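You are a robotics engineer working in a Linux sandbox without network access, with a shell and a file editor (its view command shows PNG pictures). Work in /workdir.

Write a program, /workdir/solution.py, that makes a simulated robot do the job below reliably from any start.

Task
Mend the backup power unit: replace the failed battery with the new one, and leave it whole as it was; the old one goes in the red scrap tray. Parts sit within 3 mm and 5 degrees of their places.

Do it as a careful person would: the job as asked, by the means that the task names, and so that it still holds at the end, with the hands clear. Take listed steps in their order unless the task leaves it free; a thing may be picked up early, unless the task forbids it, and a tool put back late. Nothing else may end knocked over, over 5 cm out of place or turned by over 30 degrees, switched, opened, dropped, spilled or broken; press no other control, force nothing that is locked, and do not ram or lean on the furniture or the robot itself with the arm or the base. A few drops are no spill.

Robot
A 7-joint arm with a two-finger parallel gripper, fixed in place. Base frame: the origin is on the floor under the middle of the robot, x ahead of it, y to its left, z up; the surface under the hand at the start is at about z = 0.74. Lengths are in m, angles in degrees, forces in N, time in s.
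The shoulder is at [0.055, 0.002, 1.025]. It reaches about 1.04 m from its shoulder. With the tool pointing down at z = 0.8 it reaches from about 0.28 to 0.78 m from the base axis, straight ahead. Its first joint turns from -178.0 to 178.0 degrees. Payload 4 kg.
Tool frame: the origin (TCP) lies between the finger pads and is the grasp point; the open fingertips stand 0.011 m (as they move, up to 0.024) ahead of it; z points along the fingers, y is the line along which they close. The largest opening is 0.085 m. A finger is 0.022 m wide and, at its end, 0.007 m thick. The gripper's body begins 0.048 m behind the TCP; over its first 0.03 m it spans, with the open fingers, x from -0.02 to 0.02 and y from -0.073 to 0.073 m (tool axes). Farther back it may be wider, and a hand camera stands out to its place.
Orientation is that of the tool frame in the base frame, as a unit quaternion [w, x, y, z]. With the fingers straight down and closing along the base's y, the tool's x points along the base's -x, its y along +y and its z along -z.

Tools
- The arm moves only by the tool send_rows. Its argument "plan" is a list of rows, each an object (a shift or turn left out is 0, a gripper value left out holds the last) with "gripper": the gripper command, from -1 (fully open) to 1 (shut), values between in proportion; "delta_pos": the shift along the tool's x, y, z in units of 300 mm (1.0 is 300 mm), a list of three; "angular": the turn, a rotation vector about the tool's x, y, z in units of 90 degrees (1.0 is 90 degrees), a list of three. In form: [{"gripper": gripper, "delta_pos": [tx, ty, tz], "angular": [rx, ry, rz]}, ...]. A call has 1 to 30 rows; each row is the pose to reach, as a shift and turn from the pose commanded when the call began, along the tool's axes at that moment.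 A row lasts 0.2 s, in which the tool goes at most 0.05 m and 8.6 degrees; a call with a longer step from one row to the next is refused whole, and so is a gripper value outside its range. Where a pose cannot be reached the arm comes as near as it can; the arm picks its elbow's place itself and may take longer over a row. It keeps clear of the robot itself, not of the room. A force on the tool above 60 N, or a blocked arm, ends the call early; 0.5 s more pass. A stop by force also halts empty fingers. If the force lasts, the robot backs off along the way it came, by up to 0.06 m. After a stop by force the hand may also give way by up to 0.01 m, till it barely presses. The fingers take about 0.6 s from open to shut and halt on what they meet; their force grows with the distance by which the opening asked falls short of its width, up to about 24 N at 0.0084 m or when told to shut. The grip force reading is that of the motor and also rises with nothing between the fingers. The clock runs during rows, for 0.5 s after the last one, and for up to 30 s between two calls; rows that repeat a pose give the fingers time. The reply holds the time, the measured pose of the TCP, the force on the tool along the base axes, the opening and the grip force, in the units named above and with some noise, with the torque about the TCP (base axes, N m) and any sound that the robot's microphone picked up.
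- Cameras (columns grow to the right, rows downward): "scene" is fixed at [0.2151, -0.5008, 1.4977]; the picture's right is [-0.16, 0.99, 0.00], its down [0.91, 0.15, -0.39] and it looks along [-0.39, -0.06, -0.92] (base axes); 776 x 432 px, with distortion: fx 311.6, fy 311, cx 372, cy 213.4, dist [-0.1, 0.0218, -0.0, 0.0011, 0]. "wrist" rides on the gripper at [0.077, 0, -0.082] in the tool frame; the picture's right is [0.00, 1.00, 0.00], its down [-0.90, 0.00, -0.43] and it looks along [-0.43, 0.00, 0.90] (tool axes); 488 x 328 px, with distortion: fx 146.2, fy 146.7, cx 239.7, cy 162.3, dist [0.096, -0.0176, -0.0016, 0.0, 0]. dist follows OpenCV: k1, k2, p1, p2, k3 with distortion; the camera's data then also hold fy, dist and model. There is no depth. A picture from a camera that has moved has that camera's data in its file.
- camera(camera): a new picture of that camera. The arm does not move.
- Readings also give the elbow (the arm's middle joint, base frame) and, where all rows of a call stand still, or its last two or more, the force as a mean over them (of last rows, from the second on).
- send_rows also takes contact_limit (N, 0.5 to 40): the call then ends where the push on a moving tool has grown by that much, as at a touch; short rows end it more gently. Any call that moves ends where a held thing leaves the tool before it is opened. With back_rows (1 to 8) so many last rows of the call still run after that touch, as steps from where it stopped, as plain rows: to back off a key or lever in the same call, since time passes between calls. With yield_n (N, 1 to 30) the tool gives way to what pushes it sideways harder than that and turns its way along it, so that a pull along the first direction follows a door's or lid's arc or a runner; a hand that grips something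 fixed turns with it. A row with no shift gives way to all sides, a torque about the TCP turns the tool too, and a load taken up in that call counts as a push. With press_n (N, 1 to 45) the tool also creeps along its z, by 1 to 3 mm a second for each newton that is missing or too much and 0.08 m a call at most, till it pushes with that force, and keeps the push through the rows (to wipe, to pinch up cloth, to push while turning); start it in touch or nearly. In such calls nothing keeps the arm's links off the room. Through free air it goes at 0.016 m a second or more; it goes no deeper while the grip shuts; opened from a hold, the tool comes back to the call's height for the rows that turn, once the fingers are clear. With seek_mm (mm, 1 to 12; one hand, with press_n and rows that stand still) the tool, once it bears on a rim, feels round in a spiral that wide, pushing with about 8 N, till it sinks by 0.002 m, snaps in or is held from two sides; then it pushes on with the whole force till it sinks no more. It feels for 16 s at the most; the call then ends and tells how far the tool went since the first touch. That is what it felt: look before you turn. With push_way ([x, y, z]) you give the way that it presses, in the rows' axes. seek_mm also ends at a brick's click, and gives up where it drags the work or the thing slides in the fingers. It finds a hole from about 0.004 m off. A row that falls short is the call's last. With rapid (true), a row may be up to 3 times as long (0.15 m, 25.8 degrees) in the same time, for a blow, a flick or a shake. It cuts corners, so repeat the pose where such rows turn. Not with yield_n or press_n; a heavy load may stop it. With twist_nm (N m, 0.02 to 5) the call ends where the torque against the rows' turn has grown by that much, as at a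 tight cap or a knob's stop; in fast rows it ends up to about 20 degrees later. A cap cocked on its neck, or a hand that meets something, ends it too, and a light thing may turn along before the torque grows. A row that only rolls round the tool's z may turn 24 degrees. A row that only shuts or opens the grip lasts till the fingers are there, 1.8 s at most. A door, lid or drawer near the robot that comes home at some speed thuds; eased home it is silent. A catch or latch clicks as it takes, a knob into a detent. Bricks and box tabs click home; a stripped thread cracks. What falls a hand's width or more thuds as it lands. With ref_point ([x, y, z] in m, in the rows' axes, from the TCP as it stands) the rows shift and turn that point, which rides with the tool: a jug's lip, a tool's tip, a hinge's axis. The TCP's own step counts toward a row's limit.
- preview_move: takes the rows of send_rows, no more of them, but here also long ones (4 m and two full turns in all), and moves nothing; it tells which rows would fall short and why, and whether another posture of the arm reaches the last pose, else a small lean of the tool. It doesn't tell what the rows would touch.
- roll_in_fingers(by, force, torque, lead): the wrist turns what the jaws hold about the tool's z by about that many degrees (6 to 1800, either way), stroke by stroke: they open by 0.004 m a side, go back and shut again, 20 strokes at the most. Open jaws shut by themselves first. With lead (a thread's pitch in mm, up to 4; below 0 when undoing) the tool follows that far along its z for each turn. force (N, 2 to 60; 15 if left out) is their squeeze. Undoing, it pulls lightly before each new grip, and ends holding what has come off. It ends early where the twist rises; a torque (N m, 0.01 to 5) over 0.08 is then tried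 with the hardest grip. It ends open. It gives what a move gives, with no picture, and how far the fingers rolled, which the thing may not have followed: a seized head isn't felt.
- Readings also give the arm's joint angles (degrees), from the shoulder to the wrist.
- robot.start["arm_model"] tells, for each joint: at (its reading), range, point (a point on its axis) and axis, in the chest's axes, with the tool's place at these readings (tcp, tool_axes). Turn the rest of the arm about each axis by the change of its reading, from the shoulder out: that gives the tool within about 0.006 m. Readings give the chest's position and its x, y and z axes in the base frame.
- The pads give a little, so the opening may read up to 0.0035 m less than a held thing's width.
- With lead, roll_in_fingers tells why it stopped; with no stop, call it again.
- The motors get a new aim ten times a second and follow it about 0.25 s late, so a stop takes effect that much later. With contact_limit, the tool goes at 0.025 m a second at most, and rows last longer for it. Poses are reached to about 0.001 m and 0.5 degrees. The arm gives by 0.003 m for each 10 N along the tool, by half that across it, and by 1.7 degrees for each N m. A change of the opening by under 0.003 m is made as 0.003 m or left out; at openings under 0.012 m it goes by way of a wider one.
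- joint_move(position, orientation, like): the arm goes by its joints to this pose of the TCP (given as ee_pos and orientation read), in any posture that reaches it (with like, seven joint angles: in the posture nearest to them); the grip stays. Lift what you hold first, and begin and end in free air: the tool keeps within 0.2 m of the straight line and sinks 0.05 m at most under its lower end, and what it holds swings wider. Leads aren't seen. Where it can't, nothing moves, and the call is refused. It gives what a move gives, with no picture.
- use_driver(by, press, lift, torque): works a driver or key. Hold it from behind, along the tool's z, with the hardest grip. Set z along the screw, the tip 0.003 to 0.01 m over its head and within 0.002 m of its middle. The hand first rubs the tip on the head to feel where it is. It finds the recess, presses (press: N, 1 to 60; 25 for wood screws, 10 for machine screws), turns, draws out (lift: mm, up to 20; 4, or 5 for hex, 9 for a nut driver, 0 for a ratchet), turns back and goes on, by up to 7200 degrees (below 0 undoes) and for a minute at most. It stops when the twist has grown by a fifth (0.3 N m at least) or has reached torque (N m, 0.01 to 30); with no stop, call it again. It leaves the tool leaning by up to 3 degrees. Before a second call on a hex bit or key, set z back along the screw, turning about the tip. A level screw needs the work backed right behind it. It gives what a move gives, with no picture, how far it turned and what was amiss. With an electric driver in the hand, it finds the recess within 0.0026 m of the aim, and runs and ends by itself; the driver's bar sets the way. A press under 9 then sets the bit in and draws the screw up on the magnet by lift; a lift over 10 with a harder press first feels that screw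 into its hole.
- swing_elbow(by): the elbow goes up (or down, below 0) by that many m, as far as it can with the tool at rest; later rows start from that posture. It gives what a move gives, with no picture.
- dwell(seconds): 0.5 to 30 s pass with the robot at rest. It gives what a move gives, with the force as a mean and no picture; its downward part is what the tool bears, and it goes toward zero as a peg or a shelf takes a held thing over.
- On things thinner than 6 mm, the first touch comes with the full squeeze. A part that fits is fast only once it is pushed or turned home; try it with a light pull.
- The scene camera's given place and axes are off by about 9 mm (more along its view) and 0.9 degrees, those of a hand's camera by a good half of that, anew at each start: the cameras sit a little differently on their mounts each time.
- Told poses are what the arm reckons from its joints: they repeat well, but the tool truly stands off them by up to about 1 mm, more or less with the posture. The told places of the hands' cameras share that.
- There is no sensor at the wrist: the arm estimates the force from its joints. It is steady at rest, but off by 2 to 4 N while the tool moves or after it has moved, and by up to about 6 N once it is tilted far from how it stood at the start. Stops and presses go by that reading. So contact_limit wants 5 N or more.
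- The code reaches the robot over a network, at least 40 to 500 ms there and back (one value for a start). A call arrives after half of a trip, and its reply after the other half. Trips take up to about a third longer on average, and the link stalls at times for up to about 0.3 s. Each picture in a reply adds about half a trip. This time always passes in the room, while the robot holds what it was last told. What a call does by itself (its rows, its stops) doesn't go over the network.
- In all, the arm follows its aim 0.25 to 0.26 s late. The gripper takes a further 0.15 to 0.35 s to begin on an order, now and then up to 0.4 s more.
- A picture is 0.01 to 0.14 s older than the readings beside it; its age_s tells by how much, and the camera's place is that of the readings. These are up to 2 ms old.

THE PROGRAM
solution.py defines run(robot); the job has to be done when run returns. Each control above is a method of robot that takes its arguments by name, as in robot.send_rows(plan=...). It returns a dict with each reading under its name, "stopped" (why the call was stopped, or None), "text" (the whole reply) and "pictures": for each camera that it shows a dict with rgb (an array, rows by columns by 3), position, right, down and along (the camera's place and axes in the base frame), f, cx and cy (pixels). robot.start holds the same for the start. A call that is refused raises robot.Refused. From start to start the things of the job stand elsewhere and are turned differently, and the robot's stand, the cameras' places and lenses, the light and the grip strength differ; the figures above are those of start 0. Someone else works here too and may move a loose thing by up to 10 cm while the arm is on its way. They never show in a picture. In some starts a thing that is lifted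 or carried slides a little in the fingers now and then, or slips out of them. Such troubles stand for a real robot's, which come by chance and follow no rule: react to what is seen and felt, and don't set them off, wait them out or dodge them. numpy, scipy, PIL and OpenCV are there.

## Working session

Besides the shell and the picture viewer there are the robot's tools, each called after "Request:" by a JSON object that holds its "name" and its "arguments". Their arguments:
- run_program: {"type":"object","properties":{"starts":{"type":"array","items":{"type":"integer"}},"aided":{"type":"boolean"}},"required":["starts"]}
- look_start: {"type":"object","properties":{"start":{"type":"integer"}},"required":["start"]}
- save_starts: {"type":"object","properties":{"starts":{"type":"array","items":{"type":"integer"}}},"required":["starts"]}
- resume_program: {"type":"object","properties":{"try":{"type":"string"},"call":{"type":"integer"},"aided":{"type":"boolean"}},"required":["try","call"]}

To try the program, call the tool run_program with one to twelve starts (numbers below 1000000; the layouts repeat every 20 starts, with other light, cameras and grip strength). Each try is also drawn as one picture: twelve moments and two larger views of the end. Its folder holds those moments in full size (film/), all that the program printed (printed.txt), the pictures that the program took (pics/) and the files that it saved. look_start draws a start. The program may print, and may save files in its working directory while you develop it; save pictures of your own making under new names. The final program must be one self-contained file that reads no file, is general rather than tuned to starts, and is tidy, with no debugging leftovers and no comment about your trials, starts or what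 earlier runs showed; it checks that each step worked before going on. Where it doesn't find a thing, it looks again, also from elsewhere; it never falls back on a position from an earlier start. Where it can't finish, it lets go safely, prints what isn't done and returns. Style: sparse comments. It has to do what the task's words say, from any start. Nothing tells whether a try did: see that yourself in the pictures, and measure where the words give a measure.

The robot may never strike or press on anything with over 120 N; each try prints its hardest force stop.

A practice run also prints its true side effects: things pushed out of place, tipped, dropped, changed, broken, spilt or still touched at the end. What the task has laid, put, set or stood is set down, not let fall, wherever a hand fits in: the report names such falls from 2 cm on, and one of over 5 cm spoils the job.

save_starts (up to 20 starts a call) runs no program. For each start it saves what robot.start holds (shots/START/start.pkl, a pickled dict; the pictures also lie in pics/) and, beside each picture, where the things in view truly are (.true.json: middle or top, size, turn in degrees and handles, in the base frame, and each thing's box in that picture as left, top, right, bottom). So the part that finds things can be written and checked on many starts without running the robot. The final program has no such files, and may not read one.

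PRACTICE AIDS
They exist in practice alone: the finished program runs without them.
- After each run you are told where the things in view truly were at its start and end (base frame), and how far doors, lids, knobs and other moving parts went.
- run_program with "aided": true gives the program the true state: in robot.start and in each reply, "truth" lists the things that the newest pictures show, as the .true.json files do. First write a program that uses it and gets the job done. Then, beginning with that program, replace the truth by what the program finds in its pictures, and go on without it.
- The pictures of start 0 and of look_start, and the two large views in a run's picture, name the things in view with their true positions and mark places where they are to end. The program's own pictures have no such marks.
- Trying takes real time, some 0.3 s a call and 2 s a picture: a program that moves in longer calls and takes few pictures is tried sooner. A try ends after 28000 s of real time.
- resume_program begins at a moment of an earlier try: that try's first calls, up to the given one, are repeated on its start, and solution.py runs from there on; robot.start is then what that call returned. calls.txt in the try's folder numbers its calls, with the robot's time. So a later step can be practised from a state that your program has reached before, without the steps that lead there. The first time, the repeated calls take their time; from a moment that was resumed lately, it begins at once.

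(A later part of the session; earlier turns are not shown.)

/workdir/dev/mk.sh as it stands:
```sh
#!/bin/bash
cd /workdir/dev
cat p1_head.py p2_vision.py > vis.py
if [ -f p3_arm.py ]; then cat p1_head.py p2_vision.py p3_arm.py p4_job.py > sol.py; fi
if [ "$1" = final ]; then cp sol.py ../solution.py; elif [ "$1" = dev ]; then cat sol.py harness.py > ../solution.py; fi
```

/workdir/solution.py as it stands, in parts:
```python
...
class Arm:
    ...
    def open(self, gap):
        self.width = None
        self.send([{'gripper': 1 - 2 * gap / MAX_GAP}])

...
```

```bash
cd /workdir/dev; cat p2_vision.py p3_arm.py
```

```text
# ---------------------------------------------------------------- pictures

MOUNT = pose((0.077, 0, -0.082), pitch=-25.5) @ pose(yaw=90)


def ramp(x, low, high):
    return np.clip((x - low) / (high - low), 0, 1)


def colour_map(rgb, name):
    """How well each pixel, balanced on the mat, fits a named colour (0 to 1)."""
    if name.startswith('not '):
        return 1 - colour_map(rgb, name[4:])
    r, g, b = np.moveaxis(np.log(rgb + 10), -1, 0)
    light = rgb.mean(-1)
    neutral = ramp(np.hypot(r - g, b - g), 0.22, 0.14)
    return {'green': lambda: ramp(g - r, 0.1, 0.18) * ramp(g - b, 0.05, 0.11) * ramp(light, 35, 60),
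            'warm': lambda: ramp(np.minimum(r, g) - b, 0.15, 0.35) * ramp(r - g, -0.22, -0.1),
            'red': lambda: ramp(r - g, 0.25, 0.55) * ramp(g - b, 0.6, 0.4),
            'pink': lambda: ramp(r - g, 0.1, 0.3) * ramp(g - b, 0.25, 0.1),
            'blue': lambda: ramp(b - r, 0.1, 0.28) * ramp(b - g, 0.07, 0.17),
            'slate': lambda: ramp(b - r, 0.08, 0.15) * ramp(b - g, 0.02, 0.06) * ramp(light, 35, 55),
            'white': lambda: neutral * ramp(light, 110, 150),
            'pale': lambda: ramp(g - np.maximum(r, b), -0.08, -0.04) * ramp(abs(r - b), 0.35, 0.25) * ramp(light, 60, 100),
            'dark': lambda: ramp(light, 115, 80),
            'case': lambda: np.maximum(neutral * ramp(light, 200, 160), ramp(light, 80, 60))}[name]()


class Lens:
    """What is learnt about the wrist camera: the error of its mount, and how far bright edges spread (px)."""

    def __init__(self):
        self.error, self.spread = np.zeros(6), 0.7


class Shot:
    """A picture with its geometry; for the wrist camera also the tool's pose and what the hand hides."""

    def __init__(self, picture, lens=None, gap=MAX_GAP):
        self.lens, self.gap = lens, gap
        self.f = np.array([picture['f'], picture.get('fy', picture['f'])])
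        self.c = np.array([picture['cx'], picture['cy']])
        self.dist = picture.get('dist', np.zeros(5))
        u, _, vt = np.linalg.svd(np.array([picture['right'], picture['down'], picture['along']]).T)
        self.told = pose(picture['position'])
        self.told[:3, :3] = u @ vt
        self.tool = self.told @ inv(MOUNT)
        raw = np.asarray(picture['rgb'], np.float32)
        smooth = cv2.blur(raw, (3, 3))
        mat = smooth[colour_map(smooth, 'green') > 0.9]
        self.rgb = raw * (MAT_RGB / np.median(mat, axis=0) if len(mat) > 500 else np.ones(3)).astype(np.float32)
        self.free = np.ones(raw.shape[:2], np.uint8)
        if lens:
            for piece in hand_pieces(gap):
                self.hide(apply(self.tool, piece))

    @property
    def camera(self):
        return self.tool @ twist(self.lens.error) @ MOUNT if self.lens else self.told

    def project(self, points):
        camera = self.camera
        q = (points - camera[:3, 3]) @ camera[:3, :3]
        xy = q[..., :2] / np.maximum(q[..., 2:], 1e-3)
        radius = np.linalg.norm(xy, axis=-1, keepdims=True)
        beyond = np.maximum(radius / 2.0, 1)
        x, y = np.moveaxis(xy / beyond, -1, 0)
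        k1, k2, p1, p2, k3 = self.dist
        r2 = x * x + y * y
        radial = 1 + r2 * (k1 + r2 * (k2 + r2 * k3))
        bent = np.stack([x * radial + 2 * p1 * x * y + p2 * (r2 + 2 * x * x),
                         y * radial + p1 * (r2 + 2 * y * y) + 2 * p2 * x * y], -1)
        return bent * np.minimum(beyond, 20) * self.f + self.c

    def hide(self, points, grow=3):
        """Leave out the part of the picture that a convex body covers."""
        hull = cv2.convexHull(np.round(self.project(points)).astype(np.int32))
        cv2.fillConvexPoly(self.free, hull, 0)
        cv2.polylines(self.free, [hull], True, 0, 2 * grow - 1)

    def sees(self, pixels, border=2):
        h, w = self.free.shape
        x, y = np.moveaxis(np.round(pixels).astype(int), -1, 0)
        inside = (x >= border) & (x < w - border) & (y >= border) & (y < h - border)
        return inside & (self.free[np.clip(y, 0, h - 1), np.clip(x, 0, w - 1)] > 0)

    def from_above(self, frame, half, step):
        """The picture redrawn on the frame's xy plane: colours, where they are valid, and the grid's points."""
        x, y = np.meshgrid(np.arange(-half[0], half[0], step), np.arange(-half[1], half[1], step))
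        points = apply(frame, np.stack([x, y, np.zeros_like(x)], -1))
        pixels = self.project(points).astype(np.float32)
        return cv2.remap(self.rgb, pixels[..., 0], pixels[..., 1], cv2.INTER_LINEAR), self.sees(pixels), points


def search(shot, model, frame, half):
    """The best few matches of the model's patches, upright at the frame's height: scores (0 to 1) and poses."""
    size = max(np.hypot(abs(p[2]) + p[4], abs(p[3]) + p[5]) for p in model.patches)
    step = 0.004 if size > 0.08 else 0.0025
    rgb, valid, points = shot.from_above(shifted(frame, dz=model.patch_z), np.add(half, size), step)
    maps = {p[0]: np.where(valid, colour_map(rgb, p[0]), 0.25).astype(np.float32) for p in model.patches if p[0]}
    n = int(size / step)
    x, y = np.meshgrid(*[np.arange(-n, n + 1) * step] * 2)
    matches = []
    for yaw in (range(-90, 90, 5) if model.symmetric else range(0, 360, 5)):
        c, s = np.cos(np.radians(yaw)), np.sin(np.radians(yaw))
        owner = np.full(x.shape, -1)
        for i, (_, _, px, py, hx, hy) in enumerate(model.patches):
            owner[(abs(c * x + s * y - px) <= hx) & (abs(c * y - s * x - py) <= hy)] = i
        score = 0
        for i, (colour, weight, *_) in enumerate(model.patches):
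            if colour:
                kernel = ((owner == i) / (owner == i).sum()).astype(np.float32)
                mean = cv2.matchTemplate(maps[colour], kernel, cv2.TM_CCORR)
                score = score + weight * np.log(np.maximum(mean, 0) + 0.05)
        row, col = np.unravel_index(np.argmax(score), score.shape)
        matches.append((np.exp(score[row, col] / sum(p[1] for p in model.patches)) - 0.05,
                        pose(points[row + n, col + n] - (0, 0, model.patch_z), yaw_of(frame) + yaw)))
    best = []
    for score, T in sorted(matches, key=lambda match: -match[0]):
        if score > 0.45 and len(best) < 6 and not any(near(T, other, 0.015, 18) for _, other in best):
            best.append((score, T))
    return best


class Edges:
    """Where a shot shows the edges of a model, looked for within a radius (px) of where a pose puts them."""

    def __init__(self, shot, model, T, radius):
        edges, eye = model.edges, apply(inv(T), shot.camera[:3, 3])
        ray = eye - edges[:, :3]
        ray /= np.linalg.norm(ray, axis=1, keepdims=True)
        face, side = np.sum(ray * edges[:, 6:9], 1), np.sum(ray * edges[:, 9:12], 1)
        flat = edges[:, 16] > 0
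        keep = np.where(flat, face > 0.3, face * side < 0)
        facing_up = np.where(face > 0, edges[:, 6:9] @ T[2, :3], edges[:, 9:12] @ T[2, :3]) > 0.5
        edges, ray, flat, facing_up = edges[keep], ray[keep], flat[keep], facing_up[keep]
        edges[~facing_up, 15] *= 0.3  # side faces lie in shade
        out = np.cross(edges[:, 3:6], ray)
        out /= np.linalg.norm(out, axis=1, keepdims=True) + 1e-9
        out *= np.sign(np.sum(out * (edges[:, 9:12] + ~flat[:, None] * edges[:, 6:9]), 1))[:, None]
        points = edges[:, :3] + out * edges[:, 17:]
        at = shot.project(apply(T, points))
        along = shot.project(apply(T, points + 1e-4 * edges[:, 3:6])) - at
        along /= np.linalg.norm(along, axis=1, keepdims=True) + 1e-12
        normal = along[:, ::-1] * (1, -1)
        normal *= np.sign(np.sum(normal * (shot.project(apply(T, points + 1e-4 * out)) - at), 1))[:, None]
        seen = shot.sees(at, 5) & (flat | ~model.crossed(eye, points + 0.0015 * out))
        edges, points, at, along, normal = (a[seen] for a in (edges, points, at, along, normal))

        offsets = np.arange(-radius - 2.5, radius + 2.6, 0.5)
        grid = (at[:, None, None] + offsets[:, None, None] * normal[:, None, None]
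                + np.array([-1.0, 0, 1])[:, None] * along[:, None, None])
        colours = np.stack([map_coordinates(shot.rgb[..., k], [grid[..., 1], grid[..., 0]], order=1, mode='nearest')
                            for k in range(3)], -1).mean(2)
        fall = -2 * gaussian_filter1d(np.sum(colours * edges[:, None, 12:15], -1), 1.5, order=1, mode='nearest')
        rows = np.arange(len(at))
        k = 5 + np.argmax((fall * np.exp(-0.5 * (offsets / (radius + 1)) ** 2))[:, 5:-5], axis=1)
        for _ in range(2):
            k = np.clip(k + np.argmax([fall[rows, k - 1], fall[rows, k], fall[rows, k + 1]], 0) - 1, 5, len(offsets) - 6)
        before, peak, after = fall[rows, k - 1], fall[rows, k], fall[rows, k + 1]
        found = (peak > 4) & (peak >= before) & (peak >= after)
        offset = offsets[k] + 0.25 * (before - after) / np.minimum(before - 2 * peak + after, -1e-6)
        inner, outer = colours[rows, k - 5].mean(-1), colours[rows, k + 5].mean(-1)

        self.shot, self.count, self.worth = shot, edges[:, 15].sum(), edges[found, 15]
        self.points, self.normal = points[found], normal[found]
        self.pixels = (at + offset[:, None] * normal)[found]
        self.contrast = ((inner - outer) / (inner + outer + 1))[found]
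        self.weight = (edges[:, 15] * ramp(peak, 0, 12))[found]

    def misses(self, T):
        gap = np.sum((self.shot.project(apply(T, self.points)) - self.pixels) * self.normal, 1)
        return gap + self.shot.lens.spread * self.contrast


def solve(residuals, x, sigma, scale):
    """Robust Gauss-Newton steps on x, held to zero by a prior of width sigma; also gives x's deviations."""
    for _ in range(4):
        r, weight = residuals(x)
        J = np.stack([(residuals(x + 1e-5 * e)[0] - r) / 1e-5 for e in np.eye(len(x))], 1)
        w = weight / (1 + (r / scale) ** 2) / max(scale, 0.6) ** 2
        H = J.T @ (J * w[:, None]) + np.diag(sigma ** -2)
        x = x - np.linalg.solve(H, J.T @ (w * r) + x / sigma ** 2)
    return x, np.sqrt(np.diag(np.linalg.inv(H)))


def freedom(shift, turn):
    return np.r_[np.maximum(shift, 1e-6), np.radians(np.maximum(turn, 1e-4))]


FLAT = freedom((0.02, 0.02, 0), (0, 0, 15))
FREE = freedom((0.02, 0.02, 0.02), (20, 20, 15))
IN_JAWS = freedom((0.01, 0.0007, 0.01), (0.7, 15, 0.7))
UNMOVED = freedom((0.001, 0.0007, 0.0002), (0.2, 0.2, 0.5))
MOUNT_ERROR = freedom((0.005, 0.005, 0.005), (0.6, 0.6, 0.6))


class Fit:
    """A pose refined on the edges in some shots; `good` is the share of the visible edge points that agree.

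    It is free by `sigma` along and about level axes, or those of `axes`.
    """

    def __init__(self, shots, model, start, sigma, radii=(8, 5, 3, 2, 1.5), axes=None, calibrate=False):
        lens, frame = shots[0].lens, level(start)
        if axes is not None:
            frame[:3, :3] = axes[:3, :3]
        rest, x = inv(frame) @ start, np.zeros(6)
        if calibrate:
            x, sigma = np.r_[x, lens.error, lens.spread], np.r_[sigma, MOUNT_ERROR, 1.0]

        def residuals(x):
            if calibrate:
                lens.error, lens.spread = x[6:12], x[12]
            T = frame @ twist(x) @ rest
            return np.concatenate([e.misses(T) for e in found]), np.concatenate([e.weight for e in found])

        for radius in radii:
            found = [Edges(shot, model, frame @ twist(x) @ rest, radius) for shot in shots]
            x, self.deviation = solve(residuals, x, sigma, radius / 4)
        self.pose = frame @ twist(x) @ rest
        self.hits = np.concatenate([e.worth for e in found]) @ (abs(residuals(x)[0]) < 0.9)
        self.good = self.hits / max(sum(e.count for e in found), 15)

    def holds(self, share):
        return self.good >= share and max(self.deviation[:2]) < 0.0025


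# ---------------------------------------------------------------- the arm

UPPER_ARM, FOREARM, WRIST_BACK, ARM_LENGTH = 0.421, 0.314, 0.31, 0.715
PLAY = freedom((0.0012, 0.0012, 0.0012), (0.8, 0.8, 0.8))


class Arm:
    """Moves the tool, keeping track of its measured pose and its commanded one, and watches over what it holds."""

    def __init__(self, robot):
        self.robot, self.width = robot, None
        start = robot.start
        joints = np.array(start['arm_model']['point']) + start['chest position']
        self.shoulder = np.r_[joints[0, :2], joints[1, 2]]
        self.offset = Shot(start['pictures']['wrist']).tool[:3, 3] - start['ee_pos']
        self.note(start)
        self.aim = self.tool

    def note(self, reply):
        self.reply, self.gap = reply, reply['finger_gap']
        self.tool = pose(reply['ee_pos'] + self.offset)
        self.tool[:3, :3] = Rotation.from_quat(np.roll(reply['orientation'], -1)).as_matrix()

    def heard(self, sound):
        return sound in str(self.reply.get('heard'))

    def send(self, plan, end=None, **options):
        """Run rows that end at a pose; tells whether they ran to their end."""
        self.note(self.robot.send_rows(plan=plan, **options))
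        stopped = self.reply['stopped']
        if end is not None:
            # The joints follow with some play: small misses are averaged, large ones are taken as real.
            miss = np.r_[self.tool[:3, 3] - end[:3, 3], Rotation.from_matrix(self.tool[:3, :3] @ end[:3, :3].T).as_rotvec()]
            miss = np.where(abs(miss) < PLAY, 0.25 * miss, miss)
            self.aim = shifted(end, *miss[:3])
            self.aim[:3, :3] = twist(miss)[:3, :3] @ end[:3, :3]
        if self.width and ('left the tool' in str(stopped) or not self.grips(self.width)):
            self.width = None
            raise Lost('it left the fingers')
        return not stopped

    def grips(self, width):
        return abs(self.gap - width + 0.001) < 0.004 and self.reply['grasp_force'] > 3

    def azimuth(self, T):
        return np.degrees(np.arctan2(T[1, 3] - self.shoulder[1], T[0, 3] - self.shoulder[0]))

    def radius(self, T):
        return np.linalg.norm(T[:2, 3] - self.shoulder[:2])

    def wrist_angles(self, T):
        """Where the last three joints stand with the tool at T and the elbow up."""
        wrist = T @ pose((0, 0, -WRIST_BACK))
        d = np.clip(np.linalg.norm(wrist[:3, 3] - self.shoulder), 0.15, ARM_LENGTH)
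        slope = (np.arctan2(self.radius(wrist), wrist[2, 3] - self.shoulder[2])
                 + np.arccos((FOREARM ** 2 + d ** 2 - UPPER_ARM ** 2) / (2 * FOREARM * d)))
        forearm = pose(yaw=self.azimuth(wrist), pitch=np.degrees(slope))
        return Rotation.from_matrix((inv(forearm) @ T @ pose(yaw=180))[:3, :3]).as_euler('ZYZ', degrees=True)

    def strain(self, T):
        """By how many degrees the wrist's joints leave their easy ranges."""
        return np.maximum(abs(self.wrist_angles(T) - (0, 66, 0)) - (80, 46, 150), 0).sum()

    def overreach(self, T):
        wrist = T @ pose((0, 0, -WRIST_BACK))
        return max(np.linalg.norm(wrist[:3, 3] - self.shoulder) - ARM_LENGTH, 0.26 - self.radius(wrist))

    def within_reach(self, T):
        """T, drawn along its radius to where the arm gets there."""
        for _ in range(40):
            if self.overreach(T) > 0:
                way = (T[:2, 3] - self.shoulder[:2]) / self.radius(T)
                T = shifted(T, *(way * (0.01 if self.radius(T) < 0.35 else -0.01)))
        return T

    def path(self, goal, step):
        """Poses on an arc round the shoulder, turning the way that keeps the last joint in its range."""
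        start = self.aim
        swing = wrap(self.azimuth(goal) - self.azimuth(start))
        turn = wrap(yaw_of(goal) - yaw_of(start))
        roll = self.reply['joint angles'][6] + turn - swing
        if abs(roll) > 175:
            turn -= 360 * np.sign(roll)
        lean = Rotation.from_matrix((inv(start) @ pose(yaw=-turn) @ goal)[:3, :3]).as_rotvec()
        first, last = (np.array([self.azimuth(start) + s, self.radius(T), T[2, 3]]) for s, T in ((0, start), (swing, goal)))
        length = np.linalg.norm((last - first) * (np.radians(max(first[1], last[1])), 1, 1))
        n = int(max(length / step, np.hypot(turn, np.degrees(np.linalg.norm(lean))) / 7.5)) + 1
        for s in np.arange(1, n + 1) / n:
            azimuth, radius, z = first + s * (last - first)
            T = pose(yaw=s * turn) @ start @ twist(np.r_[0, 0, 0, s * lean])
            T[:3, 3] = apply(pose((*self.shoulder[:2], z), azimuth), (radius, 0, 0))
            yield T

    def move(self, goal, step=0.04, gap=None, **options):
        """Go to a pose; tells whether the move ran to its end."""
        poses = list(self.path(goal, step))
        for i in range(0, len(poses), 22):
            plan = []
            for T in poses[i:i + 22]:
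                D = inv(self.aim) @ T
                plan.append({'delta_pos': (D[:3, 3] / 0.3).tolist(),
                             'angular': (Rotation.from_matrix(D[:3, :3]).as_rotvec(degrees=True) / 90).tolist()})
                if gap is not None:
                    plan[-1]['gripper'] = 1 - 2 * gap / MAX_GAP
            if not (self.send(plan + plan[-1:], T, **options) and near(self.aim, T, 0.02, 5)):
                return False
        return True

    def go(self, goal, step=0.04, gap=None):
        """Go to a pose through free air."""
        for _ in range(2):
            self.move(goal, step, gap)
            if near(self.tool, goal, 0.008, 3):
                return
        raise Trouble('the arm did not get to its place')

    def settle(self, goal):
        for _ in range(2):
            if not near(self.aim, goal, 0.0004, 0.3):
                self.move(goal, 0.02)

    def push(self, z):
        """Aim at a height that lies under what the tool bears on, then take the load off; tells if a catch snapped."""
        aim = at_height(self.aim, z)
        done = self.move(aim, 0.003)
        snapped = self.heard('snap')
        if done:
            self.aim = aim
            self.move(at_height(aim, self.tool[2, 3]), 0.005)
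        return snapped

    def feel_in(self, force):
        """Press down and feel round for the seat; tells if a catch snapped."""
        self.send([{}] * 5, press_n=force, seek_mm=4)
        self.aim = self.tool
        return self.heard('snap')

    def open(self, gap):
        self.width = None
        self.send([{'gripper': 1 - 2 * gap / MAX_GAP}])

    def close_on(self, width):
        self.send([{'gripper': 1.0}])
        if not self.grips(width):
            self.send([{'gripper': 1.0}] * 2)
        if self.grips(width):
            self.width = width
        return self.width is not None

    def square_up(self):
        """Bring the arm to its plain posture, elbow up and camera outward, about where it stands."""
        goal = self.within_reach(tool_down(self.tool[:3, 3], self.azimuth(self.tool)))
        if abs(self.reply['joint angles'][2]) > 40:
            try:
                self.note(self.robot.joint_move(position=goal[:3, 3].tolist(),
                                                orientation=np.roll(Rotation.from_matrix(goal[:3, :3]).as_quat(), 1).tolist(),
                                                like=[self.azimuth(goal), 15, 0, 85, 0, 80, 0]))
                self.aim = self.tool
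            except self.robot.Refused:
                pass
```

```bash
cd /workdir/dev; cat p4_job.py
```

```text
# ---------------------------------------------------------------- the job

TOUCH = 12

# A way to take a part: the hand's pose in the part's frame, the width gripped, the opening, and where it goes next.
Grasp = collections.namedtuple('Grasp', 'hand width gap places')


class Job:
    def __init__(self, robot):
        self.robot, self.arm, self.lens = robot, Arm(robot), Lens()
        self.at = {}
        self.seated = set()
        self.held, self.grasp, self.grip = None, None, None
        self.free_mat, self.back = None, None

    # ------------------------------------------------------------ looking

    def look(self):
        """A wrist picture; the place of a held part in the fingers is measured in it, and the part masked."""
        shot = Shot(self.robot.camera(camera='wrist')['pictures']['wrist'], self.lens, self.arm.gap)
        self.arm.tool = shot.tool
        if self.held:
            self.measure_grip(shot)
            for box in self.held.boxes:
                shot.hide(apply(shot.tool @ self.grip, corners(*box)))
        return shot

    def measure_grip(self, shot):
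        T = shot.tool @ self.grip
        best = Fit([shot], self.held, T, UNMOVED, radii=(3, 2, 1.5), axes=shot.tool)
        slid = max((Fit([shot], self.held, shifted(T, dz=dz), IN_JAWS, axes=shot.tool) for dz in (0, -0.005, -0.01, 0.005)),
                   key=lambda fit: fit.hits)
        if slid.holds(0.6) and slid.good > best.good + 0.1 and not near(slid.pose, T, 0.0012, 1.5):
            best = slid
        if best.holds(0.5):
            self.grip = inv(shot.tool) @ best.pose

    def masked(self, shot, model):
        """The shot without the tops of the other known things, which hide what lies on the mat behind them."""
        shot = copy.copy(shot)
        shot.free = shot.free.copy()
        for other, T in self.at.items():
            if other not in (model, TRAY, self.held) and other not in self.seated:
                shot.hide(apply(T, other.face))
        return shot

    def hidden(self, shot, model, T):
        return any(other.crossed(apply(inv(U), shot.camera[:3, 3]), apply(inv(U), [apply(T, (0, 0, model.patch_z))]), 1)[0]
                   for other, U in self.at.items() if other not in (model, self.held))

    def in_unit(self, T):
        x, y, _ = apply(inv(self.at[UNIT]), T[:3, 3])
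        return abs(x - 0.0386) < 0.11 and abs(y) < 0.06

    def in_tray(self, T, margin=0.0):
        return TRAY in self.at and np.all(abs(apply(inv(self.at[TRAY]), T[:3, 3])[:2]) < np.array((0.069, 0.049)) - margin)

    def note(self, model, T):
        """Keep where a thing is; what sits in the unit moves with it."""
        if model is UNIT:
            for part in self.seated:
                self.at[part] = T @ inv(self.at[UNIT]) @ self.at[part]
        elif model.symmetric and model in self.at and T[:3, 0] @ self.at[model][:3, 0] < 0:
            T = T @ pose(yaw=180)
        self.at[model] = T

    def looks_of(self, model):
        return UNIT_CLOSED if model is UNIT and (COVER in self.seated or UNIT not in self.at) else model

    def measure(self, shot, model, T):
        """The best fit of a thing about T; a loose part may also have toppled, or lean on something."""
        best = Fit([shot], self.looks_of(model), T, FLAT)
        if isinstance(model, Part) and model not in self.seated:
            for roll in (90, -90, 180) if model.topples else ():
                fit = Fit([shot], model, model.resting(T @ pose(roll=roll), model.lowest(T)), FLAT)
                if fit.good > best.good + 0.12:
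                    best = fit
            if 0.2 < best.good < 0.8:
                fit = Fit([shot], model, best.pose, FREE)
                if fit.good > max(best.good + 0.15, 0.8) and self.propped(model, fit.pose) and not near(fit.pose, best.pose, 0.002, 5):
                    best = fit
        return best

    def propped(self, model, T):
        return model.lowest(T) > MAT_Z - 0.008 and any(other.distance(U, apply(T, model.frame)) < 0.005
                                                       for other, U in self.at.items() if other is not model)

    def track(self, shot, model, share=0.6):
        """Refine a thing's pose, if the shot shows it about where it was."""
        T = self.at[model]
        fit = self.measure(shot if self.in_unit(T) else self.masked(shot, model), model, T)
        if fit.holds(share):
            self.note(model, fit.pose)
        return fit.holds(share)

    def spot(self, shot, model, place, half):
        """Search a shot for a thing within a window round a place; for a part also in and on the unit."""
        loose = isinstance(model, Part)
        windows = [(shot if model is UNIT else self.masked(shot, model), at_height(place, MAT_Z - model.bottom), half)]
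        if loose:
            home = self.at[UNIT] @ model.home
            windows += [(shot, home, (0.04, 0.04)), (shot, model.resting(home, MAT_Z + RIM), (0.15, 0.15))]
        best, found = 1.35, None
        for view, frame, size in windows:
            for score, T in search(view, self.looks_of(model), frame, size):
                if score + 1 < best or loose and ((view is shot) != self.in_unit(T) or self.hidden(shot, model, T)):
                    continue
                fit = self.measure(view, model, shifted(T, dz=0.004) if loose and self.in_tray(T) else T)
                if fit.holds(0.5) and score + fit.good > best:
                    best, found = score + fit.good, fit.pose
        if found is not None:
            self.note(model, found)
        return found is not None

    def sight(self, shot, model):
        return self.track(shot, model) or self.spot(shot, model, level(self.at[model]), (0.14, 0.14))

    def look_over(self, point, height=0.24, turn=0):
        """Look at the mat from above a point, the camera on the far side."""
        T = pose((point[0], point[1], MAT_Z + height))
        self.travel(self.arm.within_reach(tool_down(T[:3, 3], self.arm.azimuth(T) + turn)), None if self.held else MAX_GAP)
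        return self.look()

    def locate(self, model):
        """Find a thing, from one viewpoint after another."""
        views = [(self.at[model][:3, 3], 0.2, 0)] if model in self.at else []
        views += [(apply(self.at[UNIT], (x, y, 0)), 0.24, turn)
                  for y, turn in ((0.05, 0), (0.13, 70), (-0.03, -70)) for x in (0.03, -0.2, 0.26)]
        for view in views:
            if self.spot(self.look_over(*view), model, self.at[UNIT], (0.55, 0.35)):
                return
        raise GiveUp(f'the {model.name} is nowhere to be seen')

    def mat_middle(self, shots):
        """The middle of the largest green area within reach, or None."""
        frame, green = pose((*self.arm.shoulder[:2], MAT_Z)), False
        for shot in shots:
            rgb, valid, points = shot.from_above(frame, (1.0, 1.0), 0.01)
            green = green | (valid & (colour_map(rgb, 'green') > 0.5))
        green &= abs(np.linalg.norm(points - frame[:3, 3], axis=-1) - 0.6) < 0.35
        count, labels, stats, _ = cv2.connectedComponentsWithStats(cv2.dilate(green.astype(np.uint8), np.ones((5, 5))))
        if count > 1 and stats[1:, 4].max() > 100:
            return points[labels == 1 + np.argmax(stats[1:, 4])].mean(0)

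    def find_unit(self):
        pictures = self.robot.start['pictures']
        shots = [Shot(pictures['scene']), Shot(pictures['wrist'], self.lens)]
        self.arm.square_up()
        here = self.arm.azimuth(self.arm.tool)
        sweep = [apply(pose(self.arm.shoulder, here + turn), (0.5, 0, 0)) for turn in (0, -45, -90, 45, 90)]
        for place in [None, None] + [p for spot in sweep for p in (spot, None)]:
            height = 0.24 if place is None else 0.33
            place = self.mat_middle(shots) if place is None else place
            if place is not None:
                shots.append(self.look_over(place, height))
                if self.spot(shots[-1], UNIT, pose(place), (0.45, 0.45)):
                    return
        raise GiveUp('the power unit is nowhere to be seen')

    def calibrate(self):
        """Look at the unit from three sides and fit it together with the camera's mount; gives the widest view."""
        for _ in range(4):
            middle = apply(self.at[UNIT], (0.035, 0, 0))
            shots = [self.look_over(middle, 0.17, -100), self.look_over(apply(self.at[UNIT], (0.02, 0.04, 0))),
                     self.look_over(middle, 0.15, 100)]
            start = self.at[UNIT]
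            fit = Fit(shots, UNIT_CLOSED, start, FLAT, radii=(14, 10, 6, 4, 2.5, 1.5), calibrate=True)
            if fit.holds(0.75):
                self.note(UNIT, fit.pose)
                return shots[1]
            self.lens.error = np.zeros(6)
            if not self.spot(shots[-1], UNIT, start, (0.14, 0.14)):
                self.locate(UNIT)
        raise GiveUp('the pictures of the power unit do not agree')

    def map_mat(self, shot):
        """Note how far each point of the mat is from anything that is not bare mat, and where its far edge lies."""
        frame, half, step = self.at[UNIT], np.array((0.45, 0.25)), 0.005
        if apply(inv(frame), self.arm.shoulder)[1] < 0:
            frame = frame @ pose(yaw=180)
        rgb, valid, _ = shot.from_above(frame, half, step)
        green = valid & (colour_map(rgb, 'green') > 0.3)
        behind = valid & ~self.masked(shot, None).from_above(frame, half, step)[1]
        room = cv2.distanceTransform(np.pad(green | behind, 1).astype(np.uint8), cv2.DIST_L2, 3)[1:-1, 1:-1] * step
        self.free_mat = lambda points: map_coordinates(room, ((apply(inv(frame), points)[:, :2] + half) / step).T[::-1], order=1).min()
        self.back = frame @ pose((0, np.argmax(green.mean(1) > 0.25) * step - half[1], 0))

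    def survey(self):
        self.find_unit()
        self.at.update({part: self.at[UNIT] @ part.home for part in (COVER, PLUG, OLD)})
        self.seated = {COVER, PLUG, OLD}
        shot = self.calibrate()
        self.map_mat(shot)
        for model in (TRAY, NEW):
            if not self.spot(shot, model, self.at[UNIT], (0.45, 0.25)):
                self.locate(model)

    # ------------------------------------------------------------ planning

    def clearance(self, points, but):
        """How far some points keep from the things, the mat, and whatever leans back behind the mat."""
        return min([model.distance(T, points) for model, T in self.at.items() if model is not but]
                   + [points[:, 2].min() - MAT_Z, (apply(inv(self.back), points) @ (0, 1, 0.3)).min()])

    def upright_grasps(self, part, places):
        leans, shifts, raises = (((0, 6, -6), (0, 0.012, -0.012), (0,)) if part.catch else
                                 ((0, 7, -7, 14, -14, 20, -20), (0, 0.01, -0.01, 0.02, -0.02), (0, 0.003, 0.007)))
        for flip, lean, dx, dz, slack in itertools.product((0, 180), leans, shifts, raises, (part.slack, 0.006)):
            tip = (dx, 0, part.tip_z + dz + 0.011 * np.sin(np.radians(abs(lean))))
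            hand = tool_down(tip, flip, lean) @ pose((0, 0, -tip_ahead(part.width)))
            yield (flip / 360 + 0.06 * abs(lean) + 80 * abs(dx) + 200 * dz + (slack < part.slack),
                   Grasp(hand, part.width, part.width + slack, places))

    def toppled_grasps(self, part):
        """By the ends, to set it down a quarter turn nearer to upright; failing that by the sides, to a roomier place."""
        roll, (middle, half) = 90 * round(roll_of(self.at[part]) / 90), part.boxes[0]
        body = pose(middle) @ pose(roll=-roll)
        for turn in [-roll, 0] if abs(roll) == 90 else [90, -90, 0]:
            width = 2 * half[0 if turn else 2 if abs(roll) == 90 else 1]
            attitudes = [pose(yaw=yaw, roll=roll + turn) for yaw in range(0, 360, 90 if turn else 180)]
            places = functools.partial(self.parking, attitudes=attitudes, space=0.12)
            for flip, lean, depth in itertools.product((0, 180), (35, 55, 25, 65) if turn else (0,), (0.005, 0.002, -0.002)):
                hand = (body @ pose(roll=-lean * np.sign(turn)) @ tool_down((0, 0, 0), flip + (90 if turn else 0))
                        @ pose((0, 0, depth - tip_ahead(width))))
                yield (0.05 * abs(lean - 45) + 3 * (not turn) - 200 * (depth - 0.005),
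                       Grasp(hand, width, min(width + part.slack, MAX_GAP), places))

    def plan_grasp(self, part, places):
        """The grasp that best suits both the pick and the place that follows."""
        grasps = self.upright_grasps(part, places) if tilt_of(self.at[part]) < 45 else self.toppled_grasps(part)
        goals, least, best = {}, np.inf, None
        for cost, grasp in sorted(grasps, key=lambda option: option[0]):
            if cost < least:
                cost += self.awkward(part, self.at[part], inv(grasp.hand), grasp.gap)
            if cost < least:
                if grasp.places not in goals:
                    goals[grasp.places] = grasp.places(part)
                cost += self.best_goal(part, goals[grasp.places], inv(grasp.hand), grasp.gap)[0]
            if cost < least:
                least, best = cost, grasp
        return best

    def awkward(self, part, T, grip, gap):
        """How awkward it is to have a part in hand at T: out of reach, near a joint's limit, or close to something."""
        tool = T @ inv(grip)
        room = self.clearance(apply(tool, hand_points(round(gap, 3))), part)
        return (1000 * max(self.arm.overreach(tool), self.arm.overreach(self.above(tool, part, grip)), 0)
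                + 0.3 * self.arm.strain(tool) + 2000 * max(0.003 - room, 0) + 30 * max(0.012 - room, 0))

    def best_goal(self, part, goals, grip, gap):
        least, best = np.inf, None
        for cost, T in goals:
            if cost - goals[0][0] < least:
                cost += self.awkward(part, T, grip, gap) - goals[0][0]
                if cost < least:
                    least, best = cost, T
        return least, best

    def parking(self, part, attitudes=(np.eye(4),), space=0.03):
        """Free places on the mat near the unit with their costs, cheapest first; attitudes count from the part's home."""
        poses = [part.resting(self.at[UNIT] @ part.home @ attitude, MAT_Z) for attitude in attitudes]
        rim, places = np.vstack([apply(T, part.face) for T in poses]), []
        for xy in itertools.product(np.arange(-0.3, 0.36, 0.02), np.arange(-0.155, 0.17, 0.01)):
            shift = self.at[UNIT][:3, :2] @ xy
            edge_room = self.free_mat(rim + shift)
            if edge_room > 0.004:
                room = min(model.distance(U, rim + shift) - (0 if model in (UNIT, TRAY) else 0.025)
                           for model, U in self.at.items() if model is not part and model not in self.seated)
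                if room > 0.005:
                    places.append((5 * np.hypot(*xy) + 2 * max(1 - room / space, 0) + 40 * max(0.02 - edge_room, 0), *shift))
        if not places:
            raise GiveUp(f'there is no free place for the {part.name}')
        return [(cost, shifted(T, *shift)) for cost, *shift in sorted(places)[:30] for T in poses]

    def tray_places(self, part):
        tray = self.at[TRAY]
        flip = 180 * (tray[:3, 0] @ self.at[part][:3, 0] < 0)
        return sorted(((70 * np.hypot(x, y), tray @ pose((x, y, 0.004 - part.bottom), flip))
                       for x in (0, -0.01, 0.01) for y in (0, -0.016, 0.016)), key=lambda place: place[0])

    def home_place(self, part):
        return [(0, self.at[UNIT] @ part.home)]

    # ------------------------------------------------------------ moving

    def above(self, tool, part=None, grip=None):
        """The tool's pose, raised until the fingers and a part in them pass over all things."""
        top = max([apply(T, model.points)[:, 2].max() for model, T in self.at.items() if model is not part] + [MAT_Z + RIM])
        low = part.lowest(tool @ grip) if part else tool[2, 3] - 0.025
        return shifted(tool, dz=max(top + 0.022 - low, 0))

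    def rise(self):
        goal = self.above(self.arm.aim, self.held, self.grip)
        if goal[2, 3] > self.arm.aim[2, 3] + 0.006:
            self.arm.go(goal, 0.02 if self.held else 0.04)

    def travel(self, tool, gap=None):
        """Go over all things to the place above a pose; a tool that leans far is upright on the way."""
        self.rise()
        start, goal = self.arm.aim, self.above(tool, self.held, self.grip)
        leans = min(tilt_of(start), tilt_of(goal)) < 158 and not near(start, goal, 0.05, 15)
        for T in [self.arm.within_reach(tool_down(T[:3, 3], yaw_of(T))) for T in (start, goal) if leans] + [goal]:
            self.arm.go(T, 0.03 if self.held else 0.045, gap)

    def lower(self, tool, limit=TOUCH):
        """Line up over a pose and go down to it; tells whether nothing was met on the way."""
        self.arm.settle(at_height(tool, self.arm.aim[2, 3]))
        return self.arm.move(tool, 0.005, contact_limit=limit)

    def release(self):
        part, self.held = self.held, None
        self.at[part] = self.arm.tool @ self.grip
        self.arm.open(self.grasp.gap)
        self.rise()

    def approach(self, part, places):
        """Bring the open hand over a part; gives the grasp."""
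        for _ in range(5):
            planned, grasp = self.at[part], self.plan_grasp(part, places)
            self.travel(planned @ grasp.hand, grasp.gap)
            shot, landmark = self.look(), UNIT if part in self.seated else part
            if not self.sight(shot, landmark):
                self.locate(landmark)
            elif near(planned, self.at[part], 0.006, 4):
                return grasp
        raise Trouble(f'the {part.name} does not stay in sight')

    def pick(self, part, places):
        grasp = self.approach(part, places)
        planned = self.at[part]
        clear = self.lower(planned @ grasp.hand)
        seen = self.track(self.look(), UNIT if part.catch and part in self.seated else part, 0.5)
        if not (clear and seen and near(planned, self.at[part], 0.004, 6)):
            raise Trouble(f'the {part.name} is not where the hand came down')
        self.arm.settle(self.at[part] @ grasp.hand)
        if not self.arm.close_on(grasp.width):
            self.arm.open(grasp.gap)
            raise Trouble(f'the fingers missed the {part.name}')
        self.held, self.grasp, self.grip = part, grasp, inv(self.arm.tool) @ self.at[part]
        self.seated.discard(part)
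        self.arm.go(shifted(self.arm.aim, dz=part.entry + 0.012), 0.006)

    def lay(self, part, places):
        """Set the held part down on the mat or in the tray."""
        in_tray = places == self.tray_places
        for _ in range(4):
            planned = self.best_goal(part, places(part), self.grip, self.grasp.gap)[1]
            self.travel(planned @ inv(self.grip))
            shot = self.look()
            if in_tray and not self.sight(shot, TRAY):
                self.locate(TRAY)
                continue
            goal = self.best_goal(part, places(part), self.grip, self.grasp.gap)[1] if in_tray else planned
            if near(planned, goal, 0.025, 15):
                break
        else:
            raise Trouble(f'the place for the {part.name} does not stay in sight')
        if not self.lower(shifted(goal @ inv(self.grip), dz=-0.003), 9):
            self.look()
        if (self.arm.tool @ self.grip)[2, 3] > goal[2, 3] + 0.005:
            if not in_tray:
                self.map_mat(self.look_over(self.at[UNIT][:3, 3]))
            raise Trouble(f'something is in the way of the {part.name}')
        self.release()
        self.at[part] = part.resting(level(self.at[part]) @ inv(level(goal)) @ goal, part.lowest(goal))
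        shot = self.look()
        for model in (TRAY, part) if in_tray else (part,):
            if not self.sight(shot, model):
                self.locate(model)
                shot = self.look()
        if self.in_unit(self.at[part]) or in_tray and not self.in_tray(self.at[part], 0.015):
            raise Trouble(f'the {part.name} is not where it was set down')

    def seat(self, part):
        """The tool's pose with the held part at home."""
        return self.at[UNIT] @ part.home @ inv(self.grip)

    def line_up(self, part):
        """Bring the held part just over its seat."""
        for _ in range(4):
            planned = self.seat(part)
            self.travel(planned)
            if not self.sight(self.look(), UNIT):
                self.locate(UNIT)
            elif near(at_height(planned, 0), at_height(self.seat(part), 0), 0.01, 5):
                break
        else:
            raise Trouble('the power unit does not stay in sight')
        for _ in range(3):
            planned = shifted(self.seat(part), dz=part.entry + 0.004)
            self.lower(planned)
            if not self.track(self.look(), UNIT, 0.45):
                raise Trouble('the power unit has moved')
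            goal = shifted(self.seat(part), dz=part.entry + 0.004)
            if near(planned, goal, 0.002, 1.5) and near(self.arm.tool, goal, 0.003, 2):
                self.arm.settle(goal)
                return
        raise Trouble(f'the {part.name} does not get to its seat')

    def press_home(self, part, feel):
        snapped = False
        if feel:
            snapped = self.arm.feel_in(24 if part.catch else 10)
        elif part.catch:
            snapped = self.arm.push(self.seat(part)[2, 3] - 0.013)
        else:
            self.arm.move(at_height(self.arm.aim, self.seat(part)[2, 3] - 0.004), 0.004, contact_limit=TOUCH)
        if not snapped:
            self.look()
        standing = self.arm.tool[2, 3] - self.seat(part)[2, 3]
        if part.catch and not snapped and standing < part.entry / 2:
            snapped = self.arm.push(self.seat(part)[2, 3] - 0.02)
        return snapped if part.catch else standing < 0.004

    def insert(self, part):
        for attempt in range(4):
            self.line_up(part)
            if self.press_home(part, feel=attempt % 2 == 1):
                break
            self.arm.go(shifted(self.arm.aim, dz=part.entry + 0.01), 0.006)
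        else:
            raise Trouble(f'the {part.name} does not go in')
        self.release()
        self.seated.add(part)
        shot = self.look()
        self.sight(shot, UNIT)
        self.at[part] = home = self.at[UNIT] @ part.home
        if self.sight(shot, part) and not near(self.at[part], home, 0.005, 5):
            self.seated.discard(part)
            raise Trouble(f'the {part.name} is not at home')

    def transfer(self, part, places):
        """Pick a part and put it in one of the places, starting over where a step fails."""
        for attempt in range(12):
            try:
                if not self.held:
                    if attempt % 3 == 2 and part not in self.seated:
                        self.locate(part)
                    self.pick(part, places)
                if self.grasp.places == places:
                    return self.insert(part) if places == self.home_place else self.lay(part, places)
                print(f'The {part.name} has toppled and is being set upright.')
                self.lay(part, self.grasp.places)
            except Lost:
                print(f'The {part.name} left the fingers.')
                self.held, self.at[part] = None, level(self.arm.tool @ self.grip)
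                self.locate(part)
            except Trouble as trouble:
                print(f'Trying again: {trouble}.')
        raise GiveUp(f'the {part.name} could not be put in its place')

    def let_go(self):
        """Set down what is held, and lift the hand clear."""
        try:
            if self.held:
                self.lay(self.held, self.parking)
        except (Trouble, GiveUp):
            if self.held and self.arm.width:
                self.arm.move(shifted(self.arm.tool, dz=-0.25), 0.005, contact_limit=9)
                self.release()
        self.held = None
        self.arm.move(self.arm.within_reach(at_height(self.arm.tool, max(self.arm.tool[2, 3], MAT_Z + 0.22))))


def run(robot):
    job = Job(robot)
    steps = [('find the unit, the tray and the new battery', job.survey),
             ('take the cover off', lambda: job.transfer(COVER, job.parking)),
             ('pull the link plug', lambda: job.transfer(PLUG, job.parking)),
             ('put the failed battery in the tray', lambda: job.transfer(OLD, job.tray_places)),
             ('put the new battery in', lambda: job.transfer(NEW, job.home_place)),
             ('put the link plug back', lambda: job.transfer(PLUG, job.home_place)),
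             ('put the cover back', lambda: job.transfer(COVER, job.home_place))]
    for i, (_, step) in enumerate(steps):
        try:
            step()
        except (Trouble, GiveUp, robot.Refused) as reason:
            print(f'Stopped: {reason}. Not done: ' + '; '.join(name for name, _ in steps[i:]) + '.')
            break
    else:
        print('The battery is replaced and the unit is whole again.')
    job.let_go()
```

```bash
cd /workdir/dev; ./mk.sh final; python -c "import ast;ast.parse(open('../solution.py').read())"; cat harness.py; cat chk.py; cat dv.py
```

```text
# ======== development harness ========
import pickle, time, traceback
np.set_printoptions(precision=2, suppress=True, linewidth=220)
_run = run
_S = {'n': 0, 'truth': {}, 'job': None}
_NAMES = {'battery cover': COVER, 'battery link plug': PLUG, 'failed battery': OLD, 'new battery': NEW, 'backup power unit': UNIT, 'red scrap tray': TRAY}


def _truth(reply):
    for t in reply.get('truth') or []:
        if t['name'] in _NAMES and 'centre' in t:
            m = _NAMES[t['name']]; c = np.array(t['centre']); y = t['yaw']
            if m is UNIT: T = at_height(pose(c, y + 180) @ pose((-0.0386, 0, 0)), MAT_Z)
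            elif m is TRAY: T = at_height(pose(c, y + 180), MAT_Z)
            else: T = pose(c, y + (180 if m in (OLD, NEW) else 90 if m is PLUG else 0))
            _S['truth'][m] = (T, t['tilt'], _S['n'])


def _rel(T):
    job = _S['job']
    if UNIT not in job.at: return '%s y%.0f' % (np.round(T[:3, 3] * 1000), yaw_of(T))
    D = inv(job.at[UNIT]) @ T
    return '(%.1f %.1f %.1f y%.1f t%.1f)' % (*(D[:3, 3] * 1000), yaw_of(D), tilt_of(D) if tilt_of(D) < 100 else tilt_of(D) - 180)


def _err(m, T):
    if m not in _S['truth'] or _S['truth'][m][2] != _S['n']: return ''
    G, tilt, _ = _S['truth'][m]
    dy = wrap(yaw_of(T) - yaw_of(G))
    if m.symmetric: dy = (dy + 90) % 180 - 90
    d = (T[:3, 3] - G[:3, 3]) * 1000
    return 'err(%.1f %.1f %.1f y%.1f T%d)%s' % (*d, dy, tilt, ' !!!' if max(abs(d)) > 2.5 or abs(dy) > 2 else '')


class _Robot:
    def __init__(s, r): s.r = r; s.start = r.start; s.Refused = r.Refused; s.calls = 0
    def __getattr__(s, name):
        def call(**k):
            reply = getattr(s.r, name)(**k); s.calls += 1
            job = _S['job']
            if name == 'camera':
                _S['n'] += 1; _truth(reply)
                pickle.dump(dict(pictures=reply['pictures'], truth=reply.get('truth'), gap=job.arm.gap, lens=(job.lens.error, job.lens.spread),
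                                 at={m.name: T for m, T in job.at.items()}, seated=[m.name for m in job.seated],
                                 held=job.held and job.held.name, grip=job.grip), open('s%03d.pkl' % _S['n'], 'wb'))
                D = Shot(reply['pictures']['wrist']).tool
                print('  #%d shot %d' % (s.calls, _S['n']), (D[:3, 3] - job.arm.tool[:3, 3]) * 1000, Rotation.from_matrix(D[:3, :3] @ job.arm.tool[:3, :3].T).as_rotvec(degrees=True))
            else:
                T = pose(reply['ee_pos'] + job.arm.offset); T[:3, :3] = Rotation.from_quat(np.roll(reply['orientation'], -1)).as_matrix()
                print('  #%d t%.0f n%d' % (s.calls, reply['clock'], len(k.get('plan', []))), ' '.join('%s=%s' % (a[:4], b) for a, b in k.items() if a not in ('plan', 'position', 'orientation', 'like')), _rel(T),
                      'F', reply['contact_force'], 'gap', reply['finger_gap'], reply['grasp_force'], 'j3 %.0f j7 %.0f' % (reply['joint angles'][2], reply['joint angles'][6]) if T[2, 2] < -0.95 else np.round(reply['joint angles']).astype(int), reply.get('heard') or '', (reply['stopped'] or '')[:70])
            return reply
        return call


def _wrap(cls, name, show):
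    f = getattr(cls, name)
    def g(self, *a, **k):
        t = time.process_time(); r = f(self, *a, **k); show(self, a, r, time.process_time() - t); return r
    setattr(cls, name, g)


def _before(cls, name):
    f = getattr(cls, name)
    def g(self, *a, **k):
        print('==', name, getattr(a[0], 'name', '') if a else ''); return f(self, *a, **k)
    setattr(cls, name, g)


_fit = Fit.__init__
def _fit2(self, *a, **k):
    _fit(self, *a, **k); _S['fit'] = self
Fit.__init__ = _fit2
_wrap(Job, 'measure', lambda j, a, r, t: _S.update(fit=r))
_fs = lambda: 'good %.2f/%d dev %.2f' % (_S['fit'].good, _S['fit'].hits, max(_S['fit'].deviation[:2]) * 1000)
_wrap(Job, 'track', lambda j, a, r, t: print('     track', a[1].name, r, _fs(), _rel(j.at[a[1]]) if a[1] is not UNIT else '[%.1f %.1f y%.2f]' % (*(j.at[UNIT][:2, 3] * 1000), yaw_of(j.at[UNIT])), _err(a[1], j.at[a[1]])))
_wrap(Job, 'spot', lambda j, a, r, t: print('     spot', a[1].name, r, '%.1fs' % t, (_rel(j.at[a[1]]), _err(a[1], j.at[a[1]])) if r else ''))
_wrap(Job, 'measure_grip', lambda j, a, r, t: print('     grip', _fs(), j.grip[:3, 3] * 1000, Rotation.from_matrix(j.grip[:3, :3]).as_euler('ZYX', degrees=True), _rel(a[0].tool @ j.grip), _err(j.held, a[0].tool @ j.grip)))
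_wrap(Job, 'calibrate', lambda j, a, r, t: print('     calib', _fs(), j.lens.error * 1000, '%.2f' % j.lens.spread, _S['fit'].deviation[6:] * 1000, _err(UNIT, j.at[UNIT])))
_wrap(Job, 'plan_grasp', lambda j, a, r, t: print('     grasp', r.hand[:3, 3] * 1000, Rotation.from_matrix(r.hand[:3, :3]).as_euler('ZYX', degrees=True), r.width, r.gap, '%.1fs' % t))
for _n in ('survey', 'pick', 'lay', 'insert', 'locate', 'press_home', 'let_go'): _before(Job, _n)
_init = Job.__init__
def _init2(self, robot):
    _S['job'] = self; _init(self, robot)
Job.__init__ = _init2


def run(robot):
    import builtins, io
    out = open('log.txt', 'w')
    def log(*a, **k):
        builtins.print(*a, file=out); out.flush()
        if a and isinstance(a[0], str) and a[0].startswith(('Stop', 'The battery is', 'Traceback', 'BACK')): builtins.print(str(a[0])[:70] if a[0].startswith('Stop') else a[0])
    globals()['print'] = log
    try:
        _run(_Robot(robot))
    except Exception:
        print(traceback.format_exc())
import sys,glob,pickle,re,numpy as np
from dv import *
for run in sys.argv[1:]:
    last={}
    for f in sorted(glob.glob(run+'/s[0-9]*.pkl')):
        d=pickle.load(open(f,'rb'))
        for t in d['truth'] or []:
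            if 'centre' in t: last[t['name']]=t
    log=open(run+'/log.txt').read()
    out=run.split('/')[-1]+':'
    if last:
        U=true_poses(last.values())['unit']
        for n in ('new battery','battery link plug','failed battery'):
            t=last[n]; p=apply(inv(U),t['centre'])*1000
            out+=' %s(%.0f %.0f %.0f y%.0f t%.0f)'%(n[:3],*p,wrap(t['yaw']+180-yaw_of(U)),t['tilt'])
    F=[abs(float(m)) for m in re.findall(r'F \[[-\d.]+, [-\d.]+, ([-\d.]+)\]',log)]
    print(out,'snaps',log.count(' snap'),'seek',log.count('seek='),'maxF %.0f'%max(F),'locate',log.count('== locate'),'!!!',len([l for l in log.split('\n') if '!!!' in l]))
    for l in log.split('\n'):
        if '!!!' in l and ' False ' not in l and not ('plug' in l and 'T90' in l) and not ('grip' in l and 'T90' in l): print('      ',l.strip()[:170])
from vis import *
import pickle,time,json,glob
np.set_printoptions(precision=2,suppress=True,linewidth=200)
def load(f): return pickle.load(open(f'/workdir/runs/{f}.pkl','rb'))
NAMES={'battery cover':COVER,'battery link plug':PLUG,'failed battery':OLD,'new battery':NEW,'backup power unit':UNIT,'red scrap tray':TRAY}
def true_poses(truth):
    out={}
    for t in truth:
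        if t['name'] in NAMES and 'centre' in t:
            m=NAMES[t['name']]; c=np.array(t['centre']); y=t['yaw']
            if m is UNIT: out['unit']=at_height(pose(c,y+180)@pose((-0.0386,0,0)),MAT_Z)
            elif m is TRAY: out['tray']=at_height(pose(c,y+180),MAT_Z)
            else: out[m.name]=pose(c,y+(180 if m in (OLD,NEW) else 0))
    return out
def err(T,G,sym=False):
    dy=wrap(yaw_of(T)-yaw_of(G))
    if sym: dy=(dy+90)%180-90
    return np.r_[(T[:3,3]-G[:3,3])*1000,dy,tilt_of(T)]
def draw(s,edges,T,sc=2,radius=1.5):
    im=cv2.resize(np.clip(s.rgb*1.15,0,255).astype(np.uint8),None,fx=sc,fy=sc,interpolation=cv2.INTER_CUBIC)
    m=cv2.resize(s.free,None,fx=sc,fy=sc,interpolation=0); cs,_=cv2.findContours(m,cv2.RETR_LIST,cv2.CHAIN_APPROX_NONE); cv2.drawContours(im,cs,-1,(255,0,255),1)
    for ed,T in zip(edges,T):
        e=Edges(s,ed,T,radius); r=e.misses(T)
        for p,q,k in zip(e.pixels,s.project(apply(T,e.points)),r):
            cv2.circle(im,tuple(np.round((q+.5)*sc-.5).astype(int)),1,(0,255,0) if abs(k)<0.9 else (255,0,0),-1)
    return im
def sheet(ims,cols,f='/tmp/a.png'):
    ims=list(ims)
    while len(ims)%cols: ims.append(ims[0]*0)
    cv2.imwrite(f,np.vstack([np.hstack(ims[i:i+cols]) for i in range(0,len(ims),cols)])[...,::-1])
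def shot_of(d):
    L=Lens(); L.error,L.spread=d['lens']
    return Shot(d['pictures']['wrist'],L,d['gap'])
def crop(d,name,w=50,h=50,sc=4,raw=False):
    s=shot_of(d); t=[t for t in d['truth'] if name in t['name'] and 'centre' in t]
    if not t: return None
    c=s.project(np.array(t[0]['centre'])).astype(int)
    im=d['pictures']['wrist']['rgb'] if raw else np.clip(s.rgb,0,255).astype(np.uint8)
    c=np.clip(c,0,(487,327))
    im=np.pad(im,((h,h),(w,w),(0,0)))[c[1]:c[1]+2*h,c[0]:c[0]+2*w]
    return cv2.resize(im,None,fx=sc,fy=sc,interpolation=cv2.INTER_CUBIC)
def zoom(s,m,T,w=50,h=60,sc=5,radius=1.5):
    im=cv2.resize(np.clip(s.rgb*1.15,0,255).astype(np.uint8),None,fx=sc,fy=sc,interpolation=cv2.INTER_CUBIC)
    k=cv2.resize(s.free,None,fx=sc,fy=sc,interpolation=0); cs,_=cv2.findContours(k,cv2.RETR_LIST,cv2.CHAIN_APPROX_NONE); cv2.drawContours(im,cs,-1,(255,0,255),1)
    e=Edges(s,m,T,radius); r=e.misses(T)
    for p,q,k in zip(e.pixels,s.project(apply(T,e.points)),r):
        cv2.circle(im,tuple(np.round((q+.5)*sc-.5).astype(int)),2,(0,255,0) if abs(k)<0.9 else (255,0,0),-1)
    c=(np.clip(s.project(T[:3,3]),0,(487,327))*sc).astype(int)
    return np.pad(im,((h*sc,h*sc),(w*sc,w*sc),(0,0)))[c[1]:c[1]+2*h*sc,c[0]:c[0]+2*w*sc]
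```

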